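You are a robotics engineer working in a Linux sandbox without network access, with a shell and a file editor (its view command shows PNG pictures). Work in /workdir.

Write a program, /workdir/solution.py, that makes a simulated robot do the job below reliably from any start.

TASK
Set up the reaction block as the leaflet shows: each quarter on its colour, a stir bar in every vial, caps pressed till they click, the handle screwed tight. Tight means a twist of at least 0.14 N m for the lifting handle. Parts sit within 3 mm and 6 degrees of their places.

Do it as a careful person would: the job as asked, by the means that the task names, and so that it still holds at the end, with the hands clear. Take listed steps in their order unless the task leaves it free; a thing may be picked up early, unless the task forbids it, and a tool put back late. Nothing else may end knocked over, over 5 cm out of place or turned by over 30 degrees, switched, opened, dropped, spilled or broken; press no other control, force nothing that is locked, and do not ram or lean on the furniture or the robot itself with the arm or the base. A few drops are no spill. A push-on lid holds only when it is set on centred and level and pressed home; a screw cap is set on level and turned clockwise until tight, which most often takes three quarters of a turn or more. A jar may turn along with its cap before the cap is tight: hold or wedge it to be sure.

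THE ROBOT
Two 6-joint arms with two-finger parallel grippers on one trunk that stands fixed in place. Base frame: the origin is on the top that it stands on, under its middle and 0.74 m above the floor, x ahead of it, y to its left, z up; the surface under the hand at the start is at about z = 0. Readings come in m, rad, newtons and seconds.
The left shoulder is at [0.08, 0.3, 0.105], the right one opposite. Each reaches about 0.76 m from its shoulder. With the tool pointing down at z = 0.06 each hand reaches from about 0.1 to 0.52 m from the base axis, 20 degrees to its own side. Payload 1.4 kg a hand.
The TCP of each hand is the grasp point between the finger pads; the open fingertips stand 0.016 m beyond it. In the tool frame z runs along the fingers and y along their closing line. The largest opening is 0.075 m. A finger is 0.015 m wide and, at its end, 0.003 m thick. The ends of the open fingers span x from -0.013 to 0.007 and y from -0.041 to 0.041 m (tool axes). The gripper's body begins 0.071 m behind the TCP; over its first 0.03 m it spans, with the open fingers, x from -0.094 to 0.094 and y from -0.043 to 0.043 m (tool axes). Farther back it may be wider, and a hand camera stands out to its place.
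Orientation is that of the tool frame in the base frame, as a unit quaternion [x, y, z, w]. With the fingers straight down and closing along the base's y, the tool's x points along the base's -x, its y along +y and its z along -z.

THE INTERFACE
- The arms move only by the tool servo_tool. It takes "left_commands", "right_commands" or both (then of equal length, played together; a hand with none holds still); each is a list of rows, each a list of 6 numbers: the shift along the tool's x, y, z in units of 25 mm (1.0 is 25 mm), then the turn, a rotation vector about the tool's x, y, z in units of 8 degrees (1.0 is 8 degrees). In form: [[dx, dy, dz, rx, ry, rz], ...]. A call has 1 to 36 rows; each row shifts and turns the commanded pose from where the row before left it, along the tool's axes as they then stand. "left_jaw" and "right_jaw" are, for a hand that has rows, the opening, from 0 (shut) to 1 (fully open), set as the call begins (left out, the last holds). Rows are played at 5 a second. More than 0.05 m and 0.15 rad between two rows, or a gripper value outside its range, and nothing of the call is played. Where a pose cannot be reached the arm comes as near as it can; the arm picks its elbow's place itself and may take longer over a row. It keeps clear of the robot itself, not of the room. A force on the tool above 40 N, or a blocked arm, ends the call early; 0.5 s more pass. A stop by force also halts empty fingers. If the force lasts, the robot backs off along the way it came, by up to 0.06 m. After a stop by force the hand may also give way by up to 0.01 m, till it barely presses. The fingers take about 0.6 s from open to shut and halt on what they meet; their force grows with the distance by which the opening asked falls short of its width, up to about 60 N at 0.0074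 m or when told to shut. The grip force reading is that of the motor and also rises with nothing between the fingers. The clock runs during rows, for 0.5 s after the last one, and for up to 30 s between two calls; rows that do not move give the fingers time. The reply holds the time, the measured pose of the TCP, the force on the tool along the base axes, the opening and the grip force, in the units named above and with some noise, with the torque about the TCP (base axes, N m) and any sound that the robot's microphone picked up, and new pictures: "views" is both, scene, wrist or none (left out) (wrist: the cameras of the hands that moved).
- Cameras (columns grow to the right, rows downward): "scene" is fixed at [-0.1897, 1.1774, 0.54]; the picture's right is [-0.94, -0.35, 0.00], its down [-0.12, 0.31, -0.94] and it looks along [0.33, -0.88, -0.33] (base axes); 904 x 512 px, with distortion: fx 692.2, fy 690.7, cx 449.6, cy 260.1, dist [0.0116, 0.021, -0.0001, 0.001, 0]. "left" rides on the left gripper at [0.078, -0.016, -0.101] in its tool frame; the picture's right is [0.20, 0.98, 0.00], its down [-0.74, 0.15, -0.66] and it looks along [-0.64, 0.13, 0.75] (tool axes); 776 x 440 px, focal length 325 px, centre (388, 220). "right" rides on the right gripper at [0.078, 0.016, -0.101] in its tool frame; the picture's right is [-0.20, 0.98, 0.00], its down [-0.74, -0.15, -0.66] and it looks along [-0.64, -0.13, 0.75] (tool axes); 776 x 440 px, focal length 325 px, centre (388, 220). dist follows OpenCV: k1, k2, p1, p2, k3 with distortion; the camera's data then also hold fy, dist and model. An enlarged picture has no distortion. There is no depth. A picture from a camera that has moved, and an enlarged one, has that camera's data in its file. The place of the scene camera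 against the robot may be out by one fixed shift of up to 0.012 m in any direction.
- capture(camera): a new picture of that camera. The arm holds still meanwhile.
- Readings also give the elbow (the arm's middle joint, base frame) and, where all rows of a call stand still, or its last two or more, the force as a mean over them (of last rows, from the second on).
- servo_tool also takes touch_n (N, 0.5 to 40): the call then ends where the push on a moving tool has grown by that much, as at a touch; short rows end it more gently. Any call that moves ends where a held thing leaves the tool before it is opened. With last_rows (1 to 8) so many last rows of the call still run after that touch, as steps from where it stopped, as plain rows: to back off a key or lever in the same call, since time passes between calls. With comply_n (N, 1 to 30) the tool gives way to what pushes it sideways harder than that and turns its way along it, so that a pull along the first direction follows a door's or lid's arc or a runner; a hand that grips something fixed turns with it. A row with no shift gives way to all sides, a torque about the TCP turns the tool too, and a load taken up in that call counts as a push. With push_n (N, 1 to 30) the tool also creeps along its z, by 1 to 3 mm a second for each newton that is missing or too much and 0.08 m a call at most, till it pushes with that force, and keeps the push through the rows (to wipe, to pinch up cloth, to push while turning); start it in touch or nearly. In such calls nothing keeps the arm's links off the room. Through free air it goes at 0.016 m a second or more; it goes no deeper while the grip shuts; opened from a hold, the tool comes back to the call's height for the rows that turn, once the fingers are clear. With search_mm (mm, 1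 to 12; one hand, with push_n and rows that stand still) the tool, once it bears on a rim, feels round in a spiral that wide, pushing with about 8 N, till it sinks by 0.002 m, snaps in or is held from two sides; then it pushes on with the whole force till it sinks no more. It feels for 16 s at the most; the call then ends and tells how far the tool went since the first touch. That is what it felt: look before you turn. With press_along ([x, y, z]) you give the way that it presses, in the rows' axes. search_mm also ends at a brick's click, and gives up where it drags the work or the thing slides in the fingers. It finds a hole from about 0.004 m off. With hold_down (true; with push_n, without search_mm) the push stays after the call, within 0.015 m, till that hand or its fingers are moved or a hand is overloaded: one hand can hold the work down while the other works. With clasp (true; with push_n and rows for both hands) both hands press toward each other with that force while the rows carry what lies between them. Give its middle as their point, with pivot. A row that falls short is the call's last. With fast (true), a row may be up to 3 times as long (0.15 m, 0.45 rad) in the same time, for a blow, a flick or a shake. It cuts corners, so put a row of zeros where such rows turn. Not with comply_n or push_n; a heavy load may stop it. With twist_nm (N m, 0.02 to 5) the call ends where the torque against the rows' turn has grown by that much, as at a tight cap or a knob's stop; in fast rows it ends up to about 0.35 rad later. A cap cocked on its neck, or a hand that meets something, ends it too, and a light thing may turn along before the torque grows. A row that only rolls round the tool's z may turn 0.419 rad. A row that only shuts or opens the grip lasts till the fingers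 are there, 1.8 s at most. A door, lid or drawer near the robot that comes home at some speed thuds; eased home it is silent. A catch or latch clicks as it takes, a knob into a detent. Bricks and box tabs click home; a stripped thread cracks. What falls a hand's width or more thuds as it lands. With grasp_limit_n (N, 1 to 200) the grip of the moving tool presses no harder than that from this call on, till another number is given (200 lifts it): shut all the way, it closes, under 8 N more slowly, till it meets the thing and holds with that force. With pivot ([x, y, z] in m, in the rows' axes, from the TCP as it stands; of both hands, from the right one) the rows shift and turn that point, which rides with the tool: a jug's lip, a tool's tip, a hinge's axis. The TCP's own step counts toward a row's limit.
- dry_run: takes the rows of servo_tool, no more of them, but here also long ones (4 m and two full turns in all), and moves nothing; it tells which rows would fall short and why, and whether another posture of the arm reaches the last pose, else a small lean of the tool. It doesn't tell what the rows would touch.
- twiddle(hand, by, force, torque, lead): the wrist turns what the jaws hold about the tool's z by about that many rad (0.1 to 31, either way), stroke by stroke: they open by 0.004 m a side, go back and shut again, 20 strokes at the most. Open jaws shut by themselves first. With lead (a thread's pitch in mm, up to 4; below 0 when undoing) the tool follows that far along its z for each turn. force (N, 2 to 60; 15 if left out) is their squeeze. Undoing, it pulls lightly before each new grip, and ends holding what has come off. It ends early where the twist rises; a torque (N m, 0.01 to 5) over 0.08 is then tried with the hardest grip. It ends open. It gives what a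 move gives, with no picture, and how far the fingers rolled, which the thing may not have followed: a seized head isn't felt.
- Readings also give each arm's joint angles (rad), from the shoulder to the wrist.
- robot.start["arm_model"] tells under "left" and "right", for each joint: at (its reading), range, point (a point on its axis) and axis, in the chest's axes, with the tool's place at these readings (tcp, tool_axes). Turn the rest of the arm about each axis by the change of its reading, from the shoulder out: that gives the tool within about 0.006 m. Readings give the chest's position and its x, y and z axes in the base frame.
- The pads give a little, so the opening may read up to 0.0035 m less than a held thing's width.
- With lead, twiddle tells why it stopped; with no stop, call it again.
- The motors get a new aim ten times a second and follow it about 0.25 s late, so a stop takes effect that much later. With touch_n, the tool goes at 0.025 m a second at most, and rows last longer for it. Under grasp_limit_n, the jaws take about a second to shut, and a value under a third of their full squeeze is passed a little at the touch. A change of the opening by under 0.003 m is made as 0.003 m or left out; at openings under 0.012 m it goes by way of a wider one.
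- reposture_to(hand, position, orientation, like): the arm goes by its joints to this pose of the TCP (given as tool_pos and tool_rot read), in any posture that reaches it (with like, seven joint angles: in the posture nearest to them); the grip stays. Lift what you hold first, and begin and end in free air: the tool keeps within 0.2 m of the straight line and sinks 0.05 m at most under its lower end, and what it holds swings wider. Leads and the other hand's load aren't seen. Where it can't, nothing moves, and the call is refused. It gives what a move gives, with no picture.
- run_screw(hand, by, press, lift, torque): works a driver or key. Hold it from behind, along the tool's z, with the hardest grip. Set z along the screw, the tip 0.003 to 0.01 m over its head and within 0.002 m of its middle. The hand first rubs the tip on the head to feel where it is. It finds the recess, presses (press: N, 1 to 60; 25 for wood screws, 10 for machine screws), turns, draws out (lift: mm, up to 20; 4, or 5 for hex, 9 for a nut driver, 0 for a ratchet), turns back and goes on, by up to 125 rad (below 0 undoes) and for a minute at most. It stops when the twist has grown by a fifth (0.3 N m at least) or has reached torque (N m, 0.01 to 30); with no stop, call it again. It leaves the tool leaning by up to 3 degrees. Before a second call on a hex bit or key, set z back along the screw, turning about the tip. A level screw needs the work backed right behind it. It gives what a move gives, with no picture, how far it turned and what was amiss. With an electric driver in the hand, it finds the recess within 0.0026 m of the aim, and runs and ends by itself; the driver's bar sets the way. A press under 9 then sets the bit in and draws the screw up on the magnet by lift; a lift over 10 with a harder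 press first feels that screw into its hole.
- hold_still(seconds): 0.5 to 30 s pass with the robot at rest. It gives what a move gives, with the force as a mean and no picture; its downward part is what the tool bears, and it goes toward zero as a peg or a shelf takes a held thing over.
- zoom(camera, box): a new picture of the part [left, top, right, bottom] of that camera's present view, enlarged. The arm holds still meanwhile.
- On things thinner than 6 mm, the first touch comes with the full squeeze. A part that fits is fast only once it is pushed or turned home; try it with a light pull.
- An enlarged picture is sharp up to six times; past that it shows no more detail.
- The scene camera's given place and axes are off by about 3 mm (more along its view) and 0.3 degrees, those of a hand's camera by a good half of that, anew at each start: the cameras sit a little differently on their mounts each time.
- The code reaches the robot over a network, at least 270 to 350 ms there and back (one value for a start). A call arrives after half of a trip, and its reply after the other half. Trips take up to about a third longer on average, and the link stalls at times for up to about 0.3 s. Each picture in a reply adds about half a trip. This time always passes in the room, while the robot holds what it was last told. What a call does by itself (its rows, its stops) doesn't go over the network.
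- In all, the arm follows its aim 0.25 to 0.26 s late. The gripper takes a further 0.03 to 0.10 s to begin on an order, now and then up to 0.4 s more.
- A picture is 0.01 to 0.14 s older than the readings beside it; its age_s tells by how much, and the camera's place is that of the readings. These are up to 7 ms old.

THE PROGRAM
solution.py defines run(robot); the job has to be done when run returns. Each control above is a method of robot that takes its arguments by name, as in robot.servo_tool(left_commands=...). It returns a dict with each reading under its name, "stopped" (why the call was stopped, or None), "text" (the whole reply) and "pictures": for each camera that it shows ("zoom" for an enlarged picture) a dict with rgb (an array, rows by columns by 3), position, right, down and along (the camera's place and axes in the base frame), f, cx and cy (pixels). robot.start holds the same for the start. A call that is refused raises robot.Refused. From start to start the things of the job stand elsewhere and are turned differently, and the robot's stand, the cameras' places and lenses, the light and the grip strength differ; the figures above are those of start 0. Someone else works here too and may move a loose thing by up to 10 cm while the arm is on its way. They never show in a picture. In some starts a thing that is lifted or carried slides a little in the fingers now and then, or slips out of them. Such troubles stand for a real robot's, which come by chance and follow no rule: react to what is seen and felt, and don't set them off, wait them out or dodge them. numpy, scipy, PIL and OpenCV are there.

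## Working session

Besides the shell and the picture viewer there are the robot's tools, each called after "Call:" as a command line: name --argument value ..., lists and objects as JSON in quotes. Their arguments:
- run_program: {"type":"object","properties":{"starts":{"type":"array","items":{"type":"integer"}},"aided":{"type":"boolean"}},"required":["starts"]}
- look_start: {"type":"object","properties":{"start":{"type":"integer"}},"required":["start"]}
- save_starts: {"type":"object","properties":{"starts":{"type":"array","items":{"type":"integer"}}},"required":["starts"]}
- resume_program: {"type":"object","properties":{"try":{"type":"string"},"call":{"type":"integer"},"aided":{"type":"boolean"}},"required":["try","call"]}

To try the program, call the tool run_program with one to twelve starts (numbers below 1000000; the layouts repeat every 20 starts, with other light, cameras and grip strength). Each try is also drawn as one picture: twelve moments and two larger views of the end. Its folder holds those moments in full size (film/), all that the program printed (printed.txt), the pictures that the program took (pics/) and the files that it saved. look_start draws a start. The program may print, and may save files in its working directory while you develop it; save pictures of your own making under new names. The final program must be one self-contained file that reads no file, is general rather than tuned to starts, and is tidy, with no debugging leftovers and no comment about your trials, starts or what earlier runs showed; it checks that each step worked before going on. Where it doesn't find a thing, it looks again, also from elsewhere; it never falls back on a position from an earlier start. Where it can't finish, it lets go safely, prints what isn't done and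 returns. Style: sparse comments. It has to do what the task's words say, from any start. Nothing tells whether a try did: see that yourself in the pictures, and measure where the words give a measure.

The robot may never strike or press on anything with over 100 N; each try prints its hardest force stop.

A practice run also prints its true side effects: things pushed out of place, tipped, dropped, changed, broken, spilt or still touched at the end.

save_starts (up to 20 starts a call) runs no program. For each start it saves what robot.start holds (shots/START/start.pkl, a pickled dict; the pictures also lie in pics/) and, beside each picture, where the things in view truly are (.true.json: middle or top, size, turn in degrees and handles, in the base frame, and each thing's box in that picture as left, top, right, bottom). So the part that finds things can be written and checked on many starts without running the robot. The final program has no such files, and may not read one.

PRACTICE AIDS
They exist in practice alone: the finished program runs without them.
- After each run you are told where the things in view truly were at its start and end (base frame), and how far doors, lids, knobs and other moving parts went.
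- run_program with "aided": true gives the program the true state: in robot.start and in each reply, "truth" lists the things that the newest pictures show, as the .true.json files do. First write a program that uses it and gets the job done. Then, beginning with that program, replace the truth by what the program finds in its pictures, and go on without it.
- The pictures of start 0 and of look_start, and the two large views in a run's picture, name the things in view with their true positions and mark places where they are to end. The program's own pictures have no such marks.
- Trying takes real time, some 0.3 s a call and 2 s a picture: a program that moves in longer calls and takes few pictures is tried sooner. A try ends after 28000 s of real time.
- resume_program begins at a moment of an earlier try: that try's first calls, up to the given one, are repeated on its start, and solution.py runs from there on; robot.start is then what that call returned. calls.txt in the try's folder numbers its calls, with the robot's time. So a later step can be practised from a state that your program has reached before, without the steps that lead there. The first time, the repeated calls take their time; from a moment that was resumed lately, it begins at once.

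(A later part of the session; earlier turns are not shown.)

```bash
cd /workdir && cat src/a_kin.py src/b_shapes.py src/c_view.py src/dbg.py devlib.py rec.py
```

```text
import itertools

import cv2
import numpy as np
from scipy.spatial.transform import Rotation

DEG = np.pi / 180
EX, EY, EZ = np.eye(3)

# Arm joints: azimuth, shoulder, elbow, wrist pitch, wrist yaw, roll.
SHOULDER = (0.02, 0.1051)
UPPER, FORE, WRIST, TOOL = 0.264, (0.245, 0.06), 0.074, np.array([0.044, 0, 0.1663])
LOW = np.array([-2.5, -1.2, 0.72, -1.5, -1.45, -2.05])
HIGH = np.array([2.5, 2.0, 3.0, 1.536, 1.45, 2.05])
TOOL_AXES = np.array([[0.0, 0, 1], [0, 1, 0], [-1, 0, 0]])


def unit(v):
    return v / np.maximum(np.linalg.norm(v, axis=-1, keepdims=True), 1e-12)


def norm(v):
    return np.linalg.norm(v, axis=-1)


def wrap(a):
    return (a + np.pi) % (2 * np.pi) - np.pi


def turn(v):
    return cv2.Rodrigues(np.asarray(v, float))[0]


def turn_of(R):
    return Rotation.from_matrix(R).as_rotvec()


def about(axis, angle):
    c, s = np.cos(angle), np.sin(angle)
    i, j = (axis + 1) % 3, (axis + 2) % 3
    R = np.zeros(np.shape(angle) + (3, 3))
    R[..., axis, axis] = 1
    R[..., i, i] = R[..., j, j] = c
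    R[..., j, i], R[..., i, j] = s, -s
    return R


def pose(p=(0, 0, 0), R=np.eye(3)):
    T = np.zeros(np.broadcast_shapes(np.shape(p)[:-1], np.shape(R)[:-2]) + (4, 4))
    T[..., :3, :3], T[..., :3, 3], T[..., 3, 3] = R, p, 1
    return T


def inv(T):
    return np.linalg.inv(T)


def put(T, P):
    return P @ np.swapaxes(T[..., :3, :3], -1, -2) + (T[..., None, :3, 3] if T.ndim > 2 else T[:3, 3])


def shifted(T, d):
    T = T.copy()
    T[..., :3, 3] += d
    return T


def nudged(T, x):
    return pose(T[:3, 3] + x[:3], turn(x[3:]) @ T[:3, :3])


def change(A, B):
    return np.r_[B[:3, 3] - A[:3, 3], turn_of(B[:3, :3] @ A[:3, :3].T)]


def yaw_of(T):
    return np.arctan2(T[1, 0], T[0, 0])


def tilt_of(T):
    return np.arccos(np.clip(T[2, 2], -1, 1))


def heading(a):
    return np.stack([np.cos(a), np.sin(a), 0 * a], -1)


def links(base, q):
    """Poses of upper arm, forearm, wrist link and tool for joint angles q (..., 6)."""
    q = np.asarray(q, float)
    Z = about(2, q[..., 0])
    upper = pose(base + Z @ [SHOULDER[0], 0, SHOULDER[1]], Z @ about(1, q[..., 1]))
    fore = upper @ pose([0, 0, UPPER], about(1, q[..., 2] - np.pi / 2))
    wrist = fore @ pose([FORE[0], 0, FORE[1]], about(1, q[..., 3]))
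    hand = wrist @ pose([WRIST, 0, 0], about(2, q[..., 4]) @ about(0, q[..., 5]))
    return upper, fore, wrist, hand @ pose(TOOL_AXES @ TOOL, TOOL_AXES)


def forward(base, q):
    return links(base, q)[3]


def inverse(base, T):
    W = T[..., :3, 3] - T[..., :3, :3] @ TOOL - base
    azimuth = np.arctan2(W[..., 1], W[..., 0])
    M = about(2, -azimuth) @ T[..., :3, :3] @ TOOL_AXES.T
    pitch = np.arctan2(-M[..., 2, 0], M[..., 0, 0])
    r = np.hypot(W[..., 0], W[..., 1]) - SHOULDER[0] - WRIST * np.cos(pitch)
    h = W[..., 2] - SHOULDER[1] + WRIST * np.sin(pitch)
    fore = np.hypot(*FORE)
    bend = np.arccos(np.clip((r * r + h * h - UPPER ** 2 - fore ** 2) / (2 * UPPER * fore), -1, 1))
    shoulder = np.arctan2(r, h) - np.arctan2(fore * np.sin(bend), UPPER + fore * np.cos(bend))
    elbow = bend + np.arctan2(FORE[1], FORE[0])
    return np.stack([azimuth, shoulder, elbow, wrap(pitch - shoulder - elbow + np.pi / 2),
                     np.arcsin(np.clip(M[..., 1, 0], -1, 1)), np.arctan2(-M[..., 1, 2], M[..., 1, 1])], -1)


def leeway(q):
    return np.minimum(q - LOW, HIGH - q).min(-1)


def aimed(base, p, tilt=0.0, roll=0.0, side=0.0):
    """Tool pose at p, leaning away from the arm's base by tilt and to its left by side."""
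    Z = about(2, np.arctan2(p[1] - base[1], p[0] - base[0]))
    return pose(p, Z @ about(1, -tilt) @ about(0, side) @ np.diag([-1.0, 1, -1]) @ about(2, roll))


def radius(P):
    return np.hypot(P[..., 0], P[..., 1])


def tube(P, inner, outer, low, high):
    r = radius(P)
    d = np.maximum(r - outer, np.maximum(low - P[..., 2], P[..., 2] - high))
    return np.maximum(d, inner - r) if inner else d


def block(P, low, high):
    return np.maximum(np.subtract(low, P), P - high).max(-1)


def circle(r, z, n, centre=(0, 0), start=0.0, span=2 * np.pi):
    a = start + (np.arange(n) + 0.5) * span / n
    return heading(a) * r + [*centre, z], heading(a + np.pi / 2)


def line(a, b, n):
    a, b = np.array(a, float), np.array(b, float)
    return a + (b - a) * np.linspace(0.08, 0.92, n)[:, None], np.tile(unit(b - a), (n, 1))


def flanks(eye, r, low, high, n):
    a, half = np.arctan2(eye[1], eye[0]), np.arccos(min(1.0, r / max(radius(eye), 1e-6)))
    return [line(heading(b) * r + low * EZ, heading(b) * r + high * EZ, n) for b in (a - half, a + half)]


FINGER = np.array([[0.016, -0.005, 0.0035], [-0.010, -0.027, 0.0086], [-0.032, -0.046, 0.016],
                   [-0.046, -0.060, 0.023], [-0.057, -0.094, 0.027], [-0.072, -0.094, 0.027]])
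FINGER_EDGE = 0.007


def finger_slices(gap):
    """Corners of both fingers, level by level, in the tool frame: (2, levels, 4, 3)."""
    return np.array([[[[x, side * (gap / 2 + t), z] for x in (FINGER_EDGE, back) for t in (0, thick)]
                      for z, back, thick in FINGER] for side in (-1, 1)])


class View:
    def __init__(self, picture, arm):
        self.arm, self.joints, self.gap = arm, arm.joints(), arm.gap
        self.rgb = np.ascontiguousarray(picture["rgb"][..., :3], np.uint8)
        self.f, self.centre = picture["f"], np.array([picture["cx"], picture["cy"]]) - 0.5
        axes = np.array([picture["right"], picture["down"], picture["along"]]).T
        self.mount = inv(arm.reading) @ pose(picture["position"], Rotation.from_matrix(axes).as_matrix())
        self.size = np.array(self.rgb.shape[1::-1])
        self.smooth = cv2.GaussianBlur(self.rgb, (0, 0), 0.7)
        self.update()
        self.free = self.unmasked()

    def update(self):
        self.tool = self.arm.true_pose(self.joints)
        self.place(self.tool @ self.arm.lens(self.mount))

    def place(self, cam):
        self.cam, self.eye, self.back = cam, cam[:3, 3], inv(cam)

    def pixel(self, P):
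        Q = put(self.back, P)
        return self.centre + self.f * Q[..., :2] / np.maximum(Q[..., 2:], 0.005)

    def ray(self, uv):
        d = (np.asarray(uv, float) - self.centre) / self.f
        return unit(np.concatenate([d, np.ones(d.shape[:-1] + (1,))], -1) @ self.cam[:3, :3].T)

    def at_height(self, uv, z):
        d = self.ray(uv)
        return self.eye + d * (z - self.eye[2]) / np.minimum(d[..., 2:], -0.02)

    def inside(self, uv, border=2):
        return ((uv > border) & (uv < self.size - 1 - border)).all(-1)

    def unmasked(self):
        mask = np.zeros(self.rgb.shape[:2], np.uint8)
        body = np.array(list(itertools.product((-0.09, 0.009), (-0.045, 0.045), (-0.07, -0.088))))
        for P in [f[k:k + 2].reshape(-1, 3) for f in finger_slices(self.gap) for k in range(len(f) - 1)] + [body]:
            uv = np.clip(self.pixel(put(self.tool, P)), -9000, 9000)
            cv2.fillConvexPoly(mask, cv2.convexHull(np.round(uv).astype(np.int32)), 1)
        k = 2 * int(self.f * 0.006) + 1
        return cv2.dilate(mask, np.ones((k, k), np.uint8)) == 0

    def open_at(self, uv):
        i = np.clip(np.round(uv), 0, self.size - 1).astype(int)
        return self.inside(uv) & self.free[i[..., 1], i[..., 0]]

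    def sample(self, uv, image=None):
        image = self.smooth if image is None else image
        flat = np.clip(uv.reshape(-1, 2), 0, self.size - 1.001)
        i = flat.astype(int)
        a, b = (flat - i).T.reshape((2, -1) + (1,) * (image.ndim - 2))
        x, y = i.T
        out = (image[y, x] * (1 - a) + image[y, x + 1] * a) * (1 - b) + (image[y + 1, x] * (1 - a) + image[y + 1, x + 1] * a) * b
        return out.reshape(uv.shape[:-1] + image.shape[2:])


import pickle, os, time, traceback
class Recorder:
    def __init__(s, robot):
        s.r=robot; s.start=robot.start; s.Refused=robot.Refused; s.n=0; s.f=open('rec.pkl','wb'); s.keep('start',{},robot.start)
    def keep(s,name,k,r):
        pics={}
        for c,p in (r.get('pictures') or {}).items():
            pics[c]={a:b for a,b in p.items() if a!='rgb'}
            pics[c]['png']=cv2.imencode('.webp',p['rgb'][...,::-1],[cv2.IMWRITE_WEBP_QUALITY,101])[1] if False else cv2.imencode('.png',p['rgb'][...,::-1],[cv2.IMWRITE_PNG_COMPRESSION,1])[1]
        pickle.dump((s.n,name,k,{a:b for a,b in r.items() if a!='pictures'},pics),s.f); s.f.flush()
    def __getattr__(s,name):
        def f(**k):
            s.n+=1
            try: r=getattr(s.r,name)(**k)
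            except s.Refused as e:
                s.keep(name,k,{'refused':str(e)}); raise
            s.keep(name,k,r); return r
        return f
import sys,pickle,glob
for f in ('a_kin','b_shapes','c_view'): exec(open(f'/workdir/src/{f}.py').read())
from rec import load,rgb,sheet
np.set_printoptions(precision=2,suppress=True,linewidth=200)
class FakeArm:
    def __init__(s,name): s.name=name; s.base=np.array([0.06,0.3002 if name=='left' else -0.3002,0])
    def read(s,r):
        if s.name+'_tool_pos' in r:
            s.reading=pose(r[s.name+'_tool_pos'],Rotation.from_quat(r[s.name+'_tool_rot']).as_matrix()); s.gap=r[s.name+'_finger_gap']; s.q=inverse(s.base,s.reading)
    def joints(s): return s.q.copy()
    def true_pose(s,j): return forward(s.base,j)
    def lens(s,m): return m
def views(d,mk=FakeArm):
    A={h:mk(h) for h in ('left','right')};V={};truth={}
    for n,name,k,r,pics in load(d):
        for a in A.values(): a.read(r)
        for t in r.get('truth',[]): truth[t['name'],tuple(t['centre'])]=t
        for c,p in pics.items():
            h=k.get('camera') if c=='zoom' else c
            if h in A: p['rgb']=rgb(p); v=View(p,A[h]); v.n=n; v.zoom=c=='zoom'; V[n if n else (0 if h=='left' else -1)]=v
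    return V,list(truth.values())
import pickle, cv2, numpy as np
def load(d):
    out=[]
    with open(d+'/rec.pkl','rb') as f:
        while True:
            try: out.append(pickle.load(f))
            except (EOFError,pickle.UnpicklingError): break
    return out
def rgb(p): return cv2.imdecode(p['png'],1)[...,::-1].copy()
def sheet(ims,out='view/m.png',cols=2,w=776,labels=None):
    ims=[cv2.resize(i,(w,int(i.shape[0]*w/i.shape[1])),interpolation=cv2.INTER_AREA if i.shape[1]>w else cv2.INTER_CUBIC) for i in ims]
    h=max(i.shape[0] for i in ims);M=np.zeros((h*((len(ims)+cols-1)//cols),w*cols,3),np.uint8)
    for k,i in enumerate(ims):
        i=np.ascontiguousarray(i)
        if labels: cv2.putText(i,str(labels[k]),(4,16),0,0.5,(255,255,0),1,cv2.LINE_AA)
        M[(k//cols)*h:(k//cols)*h+i.shape[0],(k%cols)*w:(k%cols+1)*w]=i
    cv2.imwrite(out,M[...,::-1])
if __name__=='__main__':
    import sys
    R=load(sys.argv[1]);ims=[];lab=[]
    for a in sys.argv[4:]:
        for n in (range(int(a.split('-')[0]),int(a.split('-')[1])+1) if '-' in a else [int(a)]):
            for c,p in R[n][4].items(): ims.append(rgb(p));lab.append('%d %s'%(n,c))
    sheet(ims,cols=int(sys.argv[2]),w=int(sys.argv[3]),labels=lab)
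```

```bash
cd /workdir && cat src/survey2.py src/probe_base.py ba2.py; head -60 layouts.txt; ls start0/pics shots/0 shots/0/pics
```

```text
HI=np.array([5,8,5,8,6,6])*1e-3; LO=-np.array([6,8,13,5,7,7])*1e-3
class A:
    def __init__(s,robot,name):
        s.robot,s.name=robot,name; s.base=np.array([0.06,0.3002 if name=='left' else -0.3002,0]); s.read(robot.start); s.cq=s.q.copy()
    def read(s,r):
        s.r=r; s.T=pose(r[s.name+'_tool_pos'],Rotation.from_quat(r[s.name+'_tool_rot']).as_matrix()); s.q=inverse(s.base,s.T)
    def play(s,qs,still=0,**k):
        rows=[];T0=forward(s.base,s.cq)
        for q in qs:
            T=forward(s.base,q);D=inv(T0)@T;rows.append([float(x) for x in np.r_[D[:3,3]/0.025,turn_of(D[:3,:3])/(8*DEG)]]);T0=T
        k[s.name+'_commands']=rows+[[0]*6]*still
        if 'jaw' in k: k[s.name+'_jaw']=k.pop('jaw')
        r=s.robot.servo_tool(**k);s.read(r);s.cq=np.clip(qs[-1],s.q+LO-.004,s.q+HI+.004)
        if r['stopped'] or 'reach' in r['text']: print(s.robot.n,r['stopped'],[l for l in r['text'].split('\n') if 'reach' in l])
        return r
    def go(s,T,**k):
        q=inverse(s.base,T)
        if leeway(q)<0: print('bad',s.name,T[:3,3],q); return None
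        e=q-s.q; q=q+np.where(e>0,HI,LO)*(abs(e)>0.001)
        n=int(np.ceil(max(norm(T[:3,3]-s.T[:3,3])/0.035,abs(q-s.cq).max()/0.1,norm(turn_of(T[:3,:3].T@s.T[:3,:3]))/0.11,1)))
        return s.play([s.cq+(q-s.cq)*i/n for i in range(1,n+1)],**k)
    def zoom(s,P,half,r):
        p=r['pictures'][s.name];d=np.array(P)-p['position'];z=d@p['along'];u=p['cx']+p['f']*(d@p['right'])/z;v=p['cy']+p['f']*(d@p['down'])/z
        h=half/z*p['f'];w=h*776/440
        box=[int(max(0,u-w)),int(max(0,v-h)),int(min(776,u+w)),int(min(440,v+h))]
        try: return s.robot.zoom(camera=s.name,box=box)
        except s.robot.Refused as e: print(e)
def run(robot):
    robot=Recorder(robot);L,R=A(robot,'left'),A(robot,'right')
    def pol(a,r,az,z): return a.base+[r*np.cos(az),r*np.sin(az),z]
    th={}
    def note(r):
        for t in r.get('truth',[]): th[t['name'],tuple(t['centre'])]=t
    note(robot.start)
    for a,azs in ((L,(0.4,-0.3)),(R,(-0.1,0.6))):
        a.go(aimed(a.base,pol(a,0.28,0,0.17),5*DEG))
        for az in azs: note(a.go(aimed(a.base,pol(a,0.2,az,0.18),5*DEG),views='wrist',still=1))
    def view(a,P,half,tilt,roll,dist,side=0,name=''):
        T=aimed(a.base,P,tilt*DEG,roll*DEG,side*DEG)
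        c=np.array([0.078,-0.016 if a is L else 0.016,-0.101]); d=unit(np.array([-0.33,0.07 if a is L else -0.07,0.92]))
        T=shifted(T,-T[:3,:3]@(c+d*dist))
        r=a.go(T,views='wrist',still=1)
        if r: a.zoom(P,half,r); print(robot.n,name,tilt,roll)
    for (n,c),t in sorted(th.items()):
        if n.split()[0] in('red','green','insulating','lifting','temperature'):
            half={'red':.05,'green':.05,'insulating':.1,'lifting':.05,'temperature':.06}[n.split()[0]]
            d={'red':.25,'green':.25,'insulating':.26,'lifting':.23,'temperature':.22}[n.split()[0]]
            view(L,c,half,12,0,d,name=n)
            view(L,c,half,35,0,d+.04,name=n)
            if n.startswith('red'): view(L,c,half,12,80,d,-15,name=n);view(L,c,half,12,-80,d,15,name=n)
    L.go(aimed(L.base,pol(L,0.22,0,0.19),8*DEG))
    seen=set()
    for (n,c),t in sorted(th.items()):
        key=(n,t['tilt']>45)
        if n.split()[0] in('glass','vial','short') and 'board' not in n and key not in seen and 0.2<norm(np.array(c[:2])-R.base[:2])<0.4:
            seen.add(key);half={'glass':.045,'vial':.028,'short':.022}[n.split()[0]]
            view(R,c,half,8,0,.21,name=n);view(R,c,half,48,0,.27,name=n)
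    R.go(aimed(R.base,pol(R,0.22,0.3,0.2),12*DEG))
    st=[t for t in th.values() if 'stirrer' in t['name']][0];c=np.array(st['centre'])+0.022*heading(np.radians(st['yaw']+90))+[0,0,.025]
    for a in (L,R):
        for tilt,roll,side,d in ((15,0,0,.22),(45,0,0,.27),(22,75,-15,.22),(22,-75,15,.22),(55,0,0,.3)):
            view(a,c,.075,tilt+(12 if a is R else 0),roll,d,side,name='stirrer')
        a.go(aimed(a.base,pol(a,0.22,0,0.2),12*DEG))
    sc=robot.start['pictures']['scene'];a=L if sc['position'][1]>0 else R
    P=pol(a,0.25,0.5 if a is L else -0.5,0.14);los=unit(P+[0,0,.06]-sc['position'])
    z=unit(-EZ+los*(los@EZ)); y=los; x=np.cross(y,z)
    if x[0]>0: x,y=-x,-y
    for roll,jaw in ((0,1),(90 if a is L else -90,1),(90 if a is L else -90,0)):
        T=pose(P,np.c_[x,y,z]@about(2,roll*DEG))
        for _ in range(2): a.go(T,jaw=jaw,still=2)
        for off,h in ((.04,.07),(.13,.17)):
            d=P-off*z-sc['position'];zz=d@sc['along'];u=sc['cx']+sc['f']*(d@sc['right'])/zz;v=sc['cy']+sc['f']*(d@sc['down'])/zz;hh=h/zz*sc['f']
            robot.zoom(camera='scene',box=[int(max(0,u-hh*1.76)),int(max(0,v-hh)),int(min(904,u+hh*1.76)),int(min(512,v+hh))]);print(robot.n,'gripper',roll,jaw)
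    for a in (L,R):
        a.go(aimed(a.base,pol(a,0.2,0,0.17),5*DEG))
        for jaw in (0,.2,.4,.7,1):
            a.play([a.cq],jaw=jaw,still=3,views='wrist')
            if jaw in (0,.4): robot.zoom(camera=a.name,box=[288,120,488,233])
        print(robot.n,'fingers')
    rng=np.random.default_rng(0);a=L;T0=aimed(a.base,pol(a,0.33,0.1,0.16),20*DEG)
    for i in range(8):
        T=shifted(T0,rng.normal(size=3)*[.004,.004,.004]);o=[]
        for _ in range(3): a.go(T);o.append(np.round((a.T[:3,3]-T[:3,3])*1e3,1))
        print('settle',*o)
    for i in range(8):
        T=shifted(T0,rng.normal(size=3)*[.004,.004,.004]);q=inverse(a.base,T);mid=(HI+LO)/2;d=(HI-LO)/2;s=np.sign(q-a.q)
        a.play([q+mid+s*d*f for f in (1.6,-1.5,1.4,-1.3,1.2,-1.1,1,-.8,.5,0)]);print('dither',np.round((a.T[:3,3]-T[:3,3])*1e3,1))
import numpy as np, pickle, time, cv2
from scipy.spatial.transform import Rotation as Rot
IDX=[0,1,3,4,5,6]
def rotv(v): return cv2.Rodrigues(np.asarray(v,float))[0]
def logr(R): return Rot.from_matrix(R).as_rotvec()
DOWN=np.diag([-1.,1,-1])
class Arm:
    def __init__(s,robot,name):
        s.robot,s.name=robot,name
        m=robot.start['arm_model'][name]; chest=np.array(robot.start['chest position'])
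        s.at=np.array(m['at'])[IDX]; s.lim=np.array(m['range'])[IDX]
        s.pt=np.array(m['point'])[IDX]+chest; s.ax=np.array(m['axis'])[IDX]
        s.ax/=np.linalg.norm(s.ax,axis=1)[:,None]
        s.tcp=np.array(m['tcp'])+chest; s.R0=Rot.from_matrix(np.array(m['tool_axes']).T).as_matrix()
        s.read(robot.start); s.cp,s.cR=s.p.copy(),s.R.copy(); s.cq=s.q.copy()
    def read(s,r):
        s.p=np.array(r[s.name+'_tool_pos']); s.R=Rot.from_quat(r[s.name+'_tool_rot']).as_matrix()
        s.q=s.ik(s.p,s.R,np.array(r[s.name+'_joint angles'])[IDX])[0]
    def fk(s,q,full=False):
        R=np.eye(3);t=np.zeros(3);P=[];A=[]
        for i in range(6):
            P.append(R@s.pt[i]+t);A.append(R@s.ax[i])
            Ri=rotv(s.ax[i]*(q[i]-s.at[i]))
            t=t+R@(s.pt[i]-Ri@s.pt[i]);R=R@Ri
        p=R@s.tcp+t
        if full: return p,R@s.R0,np.array(P),np.array(A)
        return p,R@s.R0
    def ik(s,p,R,q0=None,it=40):
        q=np.array(s.at if q0 is None else q0,float)
        for _ in range(it):
            pp,RR,P,A=s.fk(q,True)
            e=np.r_[p-pp,0.2*logr(R@RR.T)]
            if np.linalg.norm(e)<1e-6:break
            J=np.vstack([np.cross(A,pp-P).T,0.2*A.T])
            d=J.T@np.linalg.solve(J@J.T+1e-6*np.eye(6),e)
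            q+=d*min(1,0.5/np.abs(d).max())
        return q,np.linalg.norm(e),np.min(np.minimum(q-s.lim[:,0],s.lim[:,1]-q))
    def aim(s,p,tilt=0,roll=0,side=0):
        az=np.arctan2(p[1]-s.pt[0][1],p[0]-s.pt[0][0])
        return rotv([0,0,az])@rotv([0,-np.radians(tilt),0])@rotv([np.radians(side),0,0])@DOWN@rotv([0,0,np.radians(roll)])
    def need(s,q):
        p,R=s.fk(q)
        return max(1,int(np.ceil(max(np.linalg.norm(p-s.cp)/0.035,np.linalg.norm(logr(s.cR.T@R))/0.12,np.abs(q-s.cq).max()/0.12))))
    def rows(s,q,n):
        out=[];q0=s.cq
        for k in range(1,n+1):
            p,R=s.fk(q0+(q-q0)*k/n)
            out.append([*(s.cR.T@(p-s.cp)/0.025),*(np.degrees(logr(s.cR.T@R))/8)])
            s.cp,s.cR=p,R
        s.cq=q.copy()
        return [[float(x) for x in r] for r in out]
    def solve(s,p,tilt=0,roll=0,side=0):
        p=np.array(p,float)
        q0=s.at.copy(); q,e,m=s.ik(p,s.aim(p,tilt,0,side),q0)
        q,e,m=s.ik(p,s.aim(p,tilt,roll,side),q)
        if e>1e-4 or m<0.01: print('BAD POSE',s.name,p,tilt,roll,side,e,m); return None
        return q
class Rig:
    def __init__(s,robot):
        s.robot=robot; s.L=Arm(robot,'left'); s.R=Arm(robot,'right'); s.log=[]; s.n=0
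        s.log.append(('start',{k:v for k,v in robot.start.items() if k!='pictures'}))
    def call(s,name,**k):
        r=getattr(s.robot,name)(**k); s.n+=1
        if 'left_tool_pos' in r: s.L.read(r); s.R.read(r)
        s.log.append((s.n,name,{a:b for a,b in r.items() if a!='pictures'},{c:{a:b for a,b in p.items() if a!='rgb'} for c,p in r.get('pictures',{}).items()},s.L.cq.copy(),s.R.cq.copy(),s.L.q.copy(),s.R.q.copy()))
        if r.get('stopped') or 'reach' in r['text']: print(s.n,r['stopped'],[l for l in r['text'].split('\n') if 'reach' in l])
        return r
    def go(s,ql=None,qr=None,still=1,**k):
        mv=[(a,q) for a,q in ((s.L,ql),(s.R,qr)) if q is not None]
        if not mv: return
        n=max(a.need(q) for a,q in mv)
        for a,q in mv: k[a.name+'_commands']=a.rows(q,n)+[[0]*6]*still
        return s.call('servo_tool',**k)
    def save(s): pickle.dump(s.log,open('log.pkl','wb'))
import numpy as np, pickle, sys, cv2
from scipy.spatial.transform import Rotation as Rot
from scipy.optimize import least_squares
np.set_printoptions(precision=2,suppress=True,linewidth=200)
exec(open('src/probe_base.py').read())
d=sys.argv[1]
V,tracks,X0=pickle.load(open(d+'/tracks.pkl','rb'))
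log=pickle.load(open(d+'/log.pkl','rb'))
class Fake: start=log[0][1]
A={h:Arm(Fake,h) for h in ('left','right')}
dirs={}
for h,k in (('left',6),('right',7)):
    link=A[h].q.copy(); b=0.003
    for e in log[1:]:
        link=np.clip(link,e[k]-b,e[k]+b); dirs[h,e[0]]=(e[k]-link)/b
for v in V:
    a=A[v['h']];q=v['e'][6 if v['h']=='left' else 7];p,R,P,Ax=a.fk(q,True);v['q']=q;v['dir']=dirs[v['h'],v['e'][0]]
    v['mt']=R.T@(v['c']-p);v['mR']=R.T@v['R']
    ms=[(1,(P[1]+P[2])/2,1.2),(2,(P[2]+P[3])/2,1.0),(3,p-0.17*R[:,2],0.5),(5,p-0.09*R[:,2],0.9)]
    v['tau']=np.array([sum(np.cross(c-P[j],[0,0,-9.8*m])@Ax[j] for k,c,m in ms if k>=j) for j in range(6)])
ci=np.array([i for t in tracks for i,_ in t]);pi=np.array([n for n,t in enumerate(tracks) for _ in t]);uv=np.array([u for t in tracks for i,u in t])
names=['off','comp','back','mount_t','mount_r','base_t','base_r'];sz=[6,6,6,3,3,3,3];N=sum(sz)
def cams(x):
    C=[];Rs=[]
    for v in V:
        y=x[:N] if v['h']=='left' else x[N:]
        p,R=A[v['h']].fk(v['q']+y[:6]+y[6:12]*v['tau']-y[12:18]*v['dir'])
        c=p+R@(v['mt']+y[18:21]);R=R@rotv(y[21:24])@v['mR'];B=rotv(y[27:30]);o=A[v['h']].pt[0]
        C.append(B@(c-o)+o+y[24:27]);Rs.append(B@R)
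    return np.array(C),np.array(Rs)
W=np.ones(len(ci))
def reproj(x):
    C,R=cams(x);r=np.einsum('nij,nj->ni',R[ci],np.c_[uv,np.ones(len(uv))]);r/=np.linalg.norm(r,axis=1)[:,None]
    Pm=(np.eye(3)-r[:,:,None]*r[:,None,:])*W[:,None,None]**2
    M=np.zeros((len(tracks),3,3));b=np.zeros((len(tracks),3));np.add.at(M,pi,Pm);np.add.at(b,pi,np.einsum('nij,nj->ni',Pm,C[ci]))
    X=np.linalg.solve(M+1e-9*np.eye(3),b[...,None])[...,0];P=np.einsum('nji,nj->ni',R[ci],X[pi]-C[ci])
    return (P[:,:2]/P[:,2:]-uv)*325,X
for label,sig in (('offsets only',[.04,1e-6,1e-6,.002,.003,1e-6,1e-6]),('+backlash',[.04,1e-6,.005,.002,.003,1e-6,1e-6]),('+compliance',[.04,.01,.005,.002,.003,1e-6,1e-6]),('+base',[.04,.01,.005,.002,.003,.004,.02])):
    s=np.tile(np.repeat(sig,sz),2);x=np.zeros(2*N);W[:]=1
    for sc in (8,4,2,1,1,.7,.7,.7):
        r,X=reproj(x);W=1/np.sqrt(1+(r**2).sum(1)/sc**2);r,X=reproj(x)
        J=np.array([((reproj(x+1e-5*np.eye(2*N)[k])[0]-r)*W[:,None]).ravel()/1e-5 if s[k]>1e-5 else np.zeros(r.size) for k in range(2*N)]).T
        x=x-np.linalg.solve(J.T@J+np.diag(1/s**2),J.T@(r*W[:,None]).ravel()+x/s**2)
    r,X=reproj(x);print(label,'median px %.2f'%np.median(np.linalg.norm(r,axis=1)))
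    if label.startswith(('+c','+bas')):
      for y in (x[:N],x[N:]): print('  off',np.degrees(y[:6]),'comp',np.degrees(y[6:12]),'back',np.degrees(y[12:18]),'\n     mt',y[18:21]*1e3,np.degrees(y[21:24]),'base',y[24:27]*1e3,np.degrees(y[27:30]))
    pickle.dump((V,cams(x),X),open(d+'/ba2%s.pkl'%label[:4],'wb'))
=== start 0 scene cam [-0.1897  1.1774  0.54  ] [0.3939, 0.2954, 0.1137] [0.3959, -0.2954, 0.1202]
  block board            [0.27, 0.28, 0.018] yaw -90.0 tilt 0 [0.3, 0.26, 0.036] 
  blue quarter block     [0.243, 0.304, 0.023] yaw -95.0 tilt 0 [0.059, 0.059, 0.034] 
  glass vial             [0.199, -0.431, 0.031] yaw -9.0 tilt 0 [0.027, 0.026, 0.062] 
  glass vial             [0.232, -0.351, 0.037] yaw -89.0 tilt 0 [0.027, 0.026, 0.062] 
  glass vial             [0.291, -0.43, 0.031] yaw 143.0 tilt 0 [0.027, 0.026, 0.062] 
  glass vial             [0.391, -0.124, 0.037] yaw -117.0 tilt 0 [0.027, 0.026, 0.062] 
  green quarter block    [0.19, 0.19, 0.023] yaw -90.0 tilt 0 [0.059, 0.059, 0.034] 
  insulating ring        [0.378, 0.38, 0.019] yaw 174.0 tilt 4 [0.15, 0.15, 0.028] 
  lifting handle         [0.265, 0.23, 0.043] yaw -90.0 tilt 0 [0.028, 0.028, 0.074] 
  red quarter block      [0.366, 0.207, 0.023] yaw -11.0 tilt 0 [0.059, 0.059, 0.034] 
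  round stirrer          [0.219, 0.023, 0.059] yaw -89.0 tilt 0 [0.16, 0.205, 0.118] 
  temperature probe      [0.264, 0.159, 0.056] yaw -90.0 tilt 2 [0.013, 0.013, 0.1] 
  vial board             [0.27, -0.24, 0.007] yaw -90.0 tilt 0 [0.3, 0.26, 0.014] 
  vial cap               [0.135, -0.245, 0.011] yaw -152.0 tilt 17 [0.034, 0.034, 0.012] 
  vial cap               [0.224, -0.166, 0.012] yaw 123.0 tilt 0 [0.034, 0.034, 0.012] 
  yellow quarter block   [0.186, 0.416, 0.023] yaw -96.0 tilt 0 [0.059, 0.059, 0.034] 
=== start 1 scene cam [-0.4345  1.0895  0.6679] [0.3949, 0.2957, 0.1132] [0.3978, -0.2947, 0.1196]
  blue quarter block     [0.251, 0.374, 0.023] yaw 15.0 tilt 0 [0.059, 0.059, 0.034] 
  glass vial             [0.199, -0.128, 0.013] yaw -86.0 tilt 90 [0.027, 0.026, 0.062] 
  glass vial             [0.245, -0.225, 0.037] yaw 119.0 tilt 0 [0.027, 0.026, 0.062] 
  glass vial             [0.489, -0.195, 0.037] yaw 44.0 tilt 0 [0.027, 0.026, 0.062] 
  green quarter block    [0.225, 0.25, 0.021] yaw -170.0 tilt 7 [0.059, 0.059, 0.034] 
  insulating ring        [0.418, 0.448, 0.02] yaw -90.0 tilt 0 [0.15, 0.15, 0.028] 
  lifting handle         [0.383, 0.304, 0.043] yaw 45.0 tilt 0 [0.028, 0.028, 0.074] 
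  red quarter block      [0.46, 0.307, 0.023] yaw 116.0 tilt 0 [0.059, 0.059, 0.034] 
  round stirrer          [0.326, 0.12, 0.059] yaw -90.0 tilt 0 [0.16, 0.205, 0.118] 
  short stir bar         [0.285, -0.105, 0.018] yaw -90.0 tilt 0 [0.018, 0.007, 0.007] 
  short stir bar         [0.285, -0.035, 0.018] yaw -90.0 tilt 0 [0.018, 0.007, 0.007] 
  temperature probe      [0.364, 0.26, 0.056] yaw -90.0 tilt 1 [0.013, 0.013, 0.1] 
  vial cap               [0.29, -0.293, 0.011] yaw -73.0 tilt 20 [0.034, 0.034, 0.012] 
  vial cap               [0.354, -0.303, 0.009] yaw -133.0 tilt 12 [0.034, 0.034, 0.012] 
  vial cap               [0.421, -0.245, 0.012] yaw 130.0 tilt 0 [0.034, 0.034, 0.012] 
  yellow quarter block   [0.252, 0.521, 0.023] yaw 159.0 tilt 0 [0.059, 0.059, 0.034] 
=== start 2 scene cam [-0.0655  0.0385  1.0801] [0.3985, 0.2952, 0.1036] [0.3971, -0.2953, 0.1189]
  blue quarter block     [0.285, 0.385, 0.023] yaw -90.0 tilt 0  
  glass vial             [0.365, -0.329, 0.031] yaw 0.0 tilt 0  
  glass vial             [0.397, -0.249, 0.037] yaw 140.0 tilt 0  
  glass vial             [0.479, -0.324, 0.031] yaw 72.0 tilt 0  
  glass vial             [0.496, -0.034, 0.037] yaw 28.0 tilt 0  
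  green quarter block    [0.29, 0.29, 0.023] yaw -90.0 tilt 0  
  insulating ring        [0.472, 0.501, 0.019] yaw 93.0 tilt 4  
  red quarter block      [0.44, 0.31, 0.023] yaw -59.0 tilt 0  
  round stirrer          [0.316, 0.126, 0.059] yaw -95.0 tilt 0  
  short stir bar         [0.285, -0.245, 0.018] yaw -90.0 tilt 0  
  short stir bar         [0.285, -0.175, 0.018] yaw -90.0 tilt 0  
  short stir bar         [0.285, -0.105, 0.018] yaw -90.0 tilt 0  
  short stir bar         [0.285, -0.035, 0.018] yaw -90.0 tilt 0  
  temperature probe      [0.364, 0.259, 0.056] yaw -90.0 tilt 2  
  vial cap               [0.357, -0.002, 0.012] yaw -107.0 tilt 0  
  yellow quarter block   [0.247, 0.504, 0.023] yaw 71.0 tilt 0  
=== start 3 scene cam [-0.4361 -0.5971  0.4753] [0.3974, 0.2953, 0.1123] [0.3962, -0.2952, 0.1191]
  blue quarter block     [0.235, 0.335, 0.023] yaw -90.0 tilt 0  
  glass vial             [0.144, -0.072, 0.013] yaw 95.0 tilt 90  
  glass vial             [0.281, -0.324, 0.037] yaw 167.0 tilt 0  
  glass vial             [0.307, -0.138, 0.037] yaw 18.0 tilt 0  
  glass vial             [0.429, -0.375, 0.013] yaw 1.0 tilt 90  
  green quarter block    [0.24, 0.24, 0.023] yaw -90.0 tilt 0  
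  insulating ring        [0.38, 0.422, 0.02] yaw -23.0 tilt 0  
  red quarter block      [0.4, 0.25, 0.023] yaw -90.0 tilt 0  
shots/0:
pics
start.pkl

shots/0/pics:
000_left.json
000_left.png
000_left.true.json
000_right.json
000_right.png
000_right.true.json
000_scene.json
000_scene.png
000_scene.true.json

start0/pics:
000_left.json
000_left.png
000_right.json
000_right.png
000_scene.json
000_scene.png
```

View /workdir/start0/pics/000_scene.png

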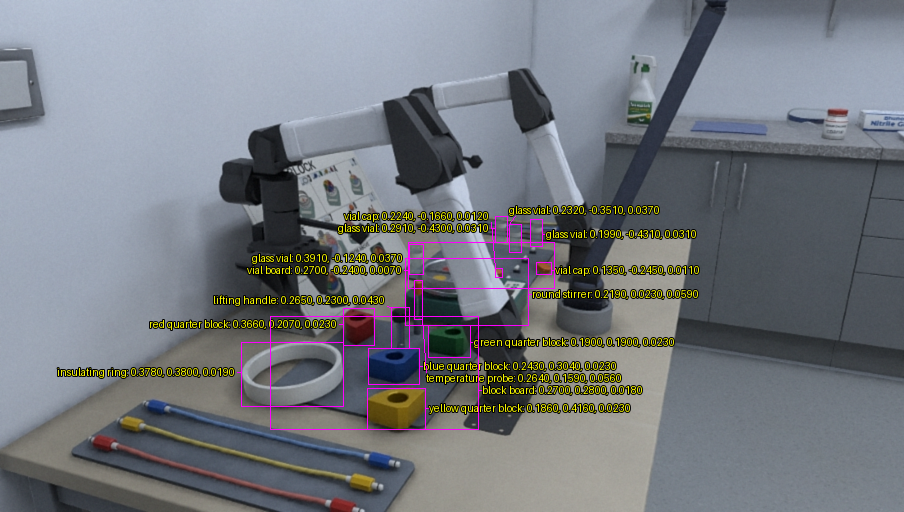

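```bash
cd /workdir && python3 rec.py runs/006_start17 2 776 44 46 48 52 55 57 && cp view/m.png view/m1.png && python3 rec.py runs/006_start17 3 600 8 10 12 14 16 18 20 22 24 26 28 31 33 35 37 39 41 && cp view/m.png view/m2.png && python3 rec.py runs/006_start17 2 776 1-6
```

```text
(no output)
```

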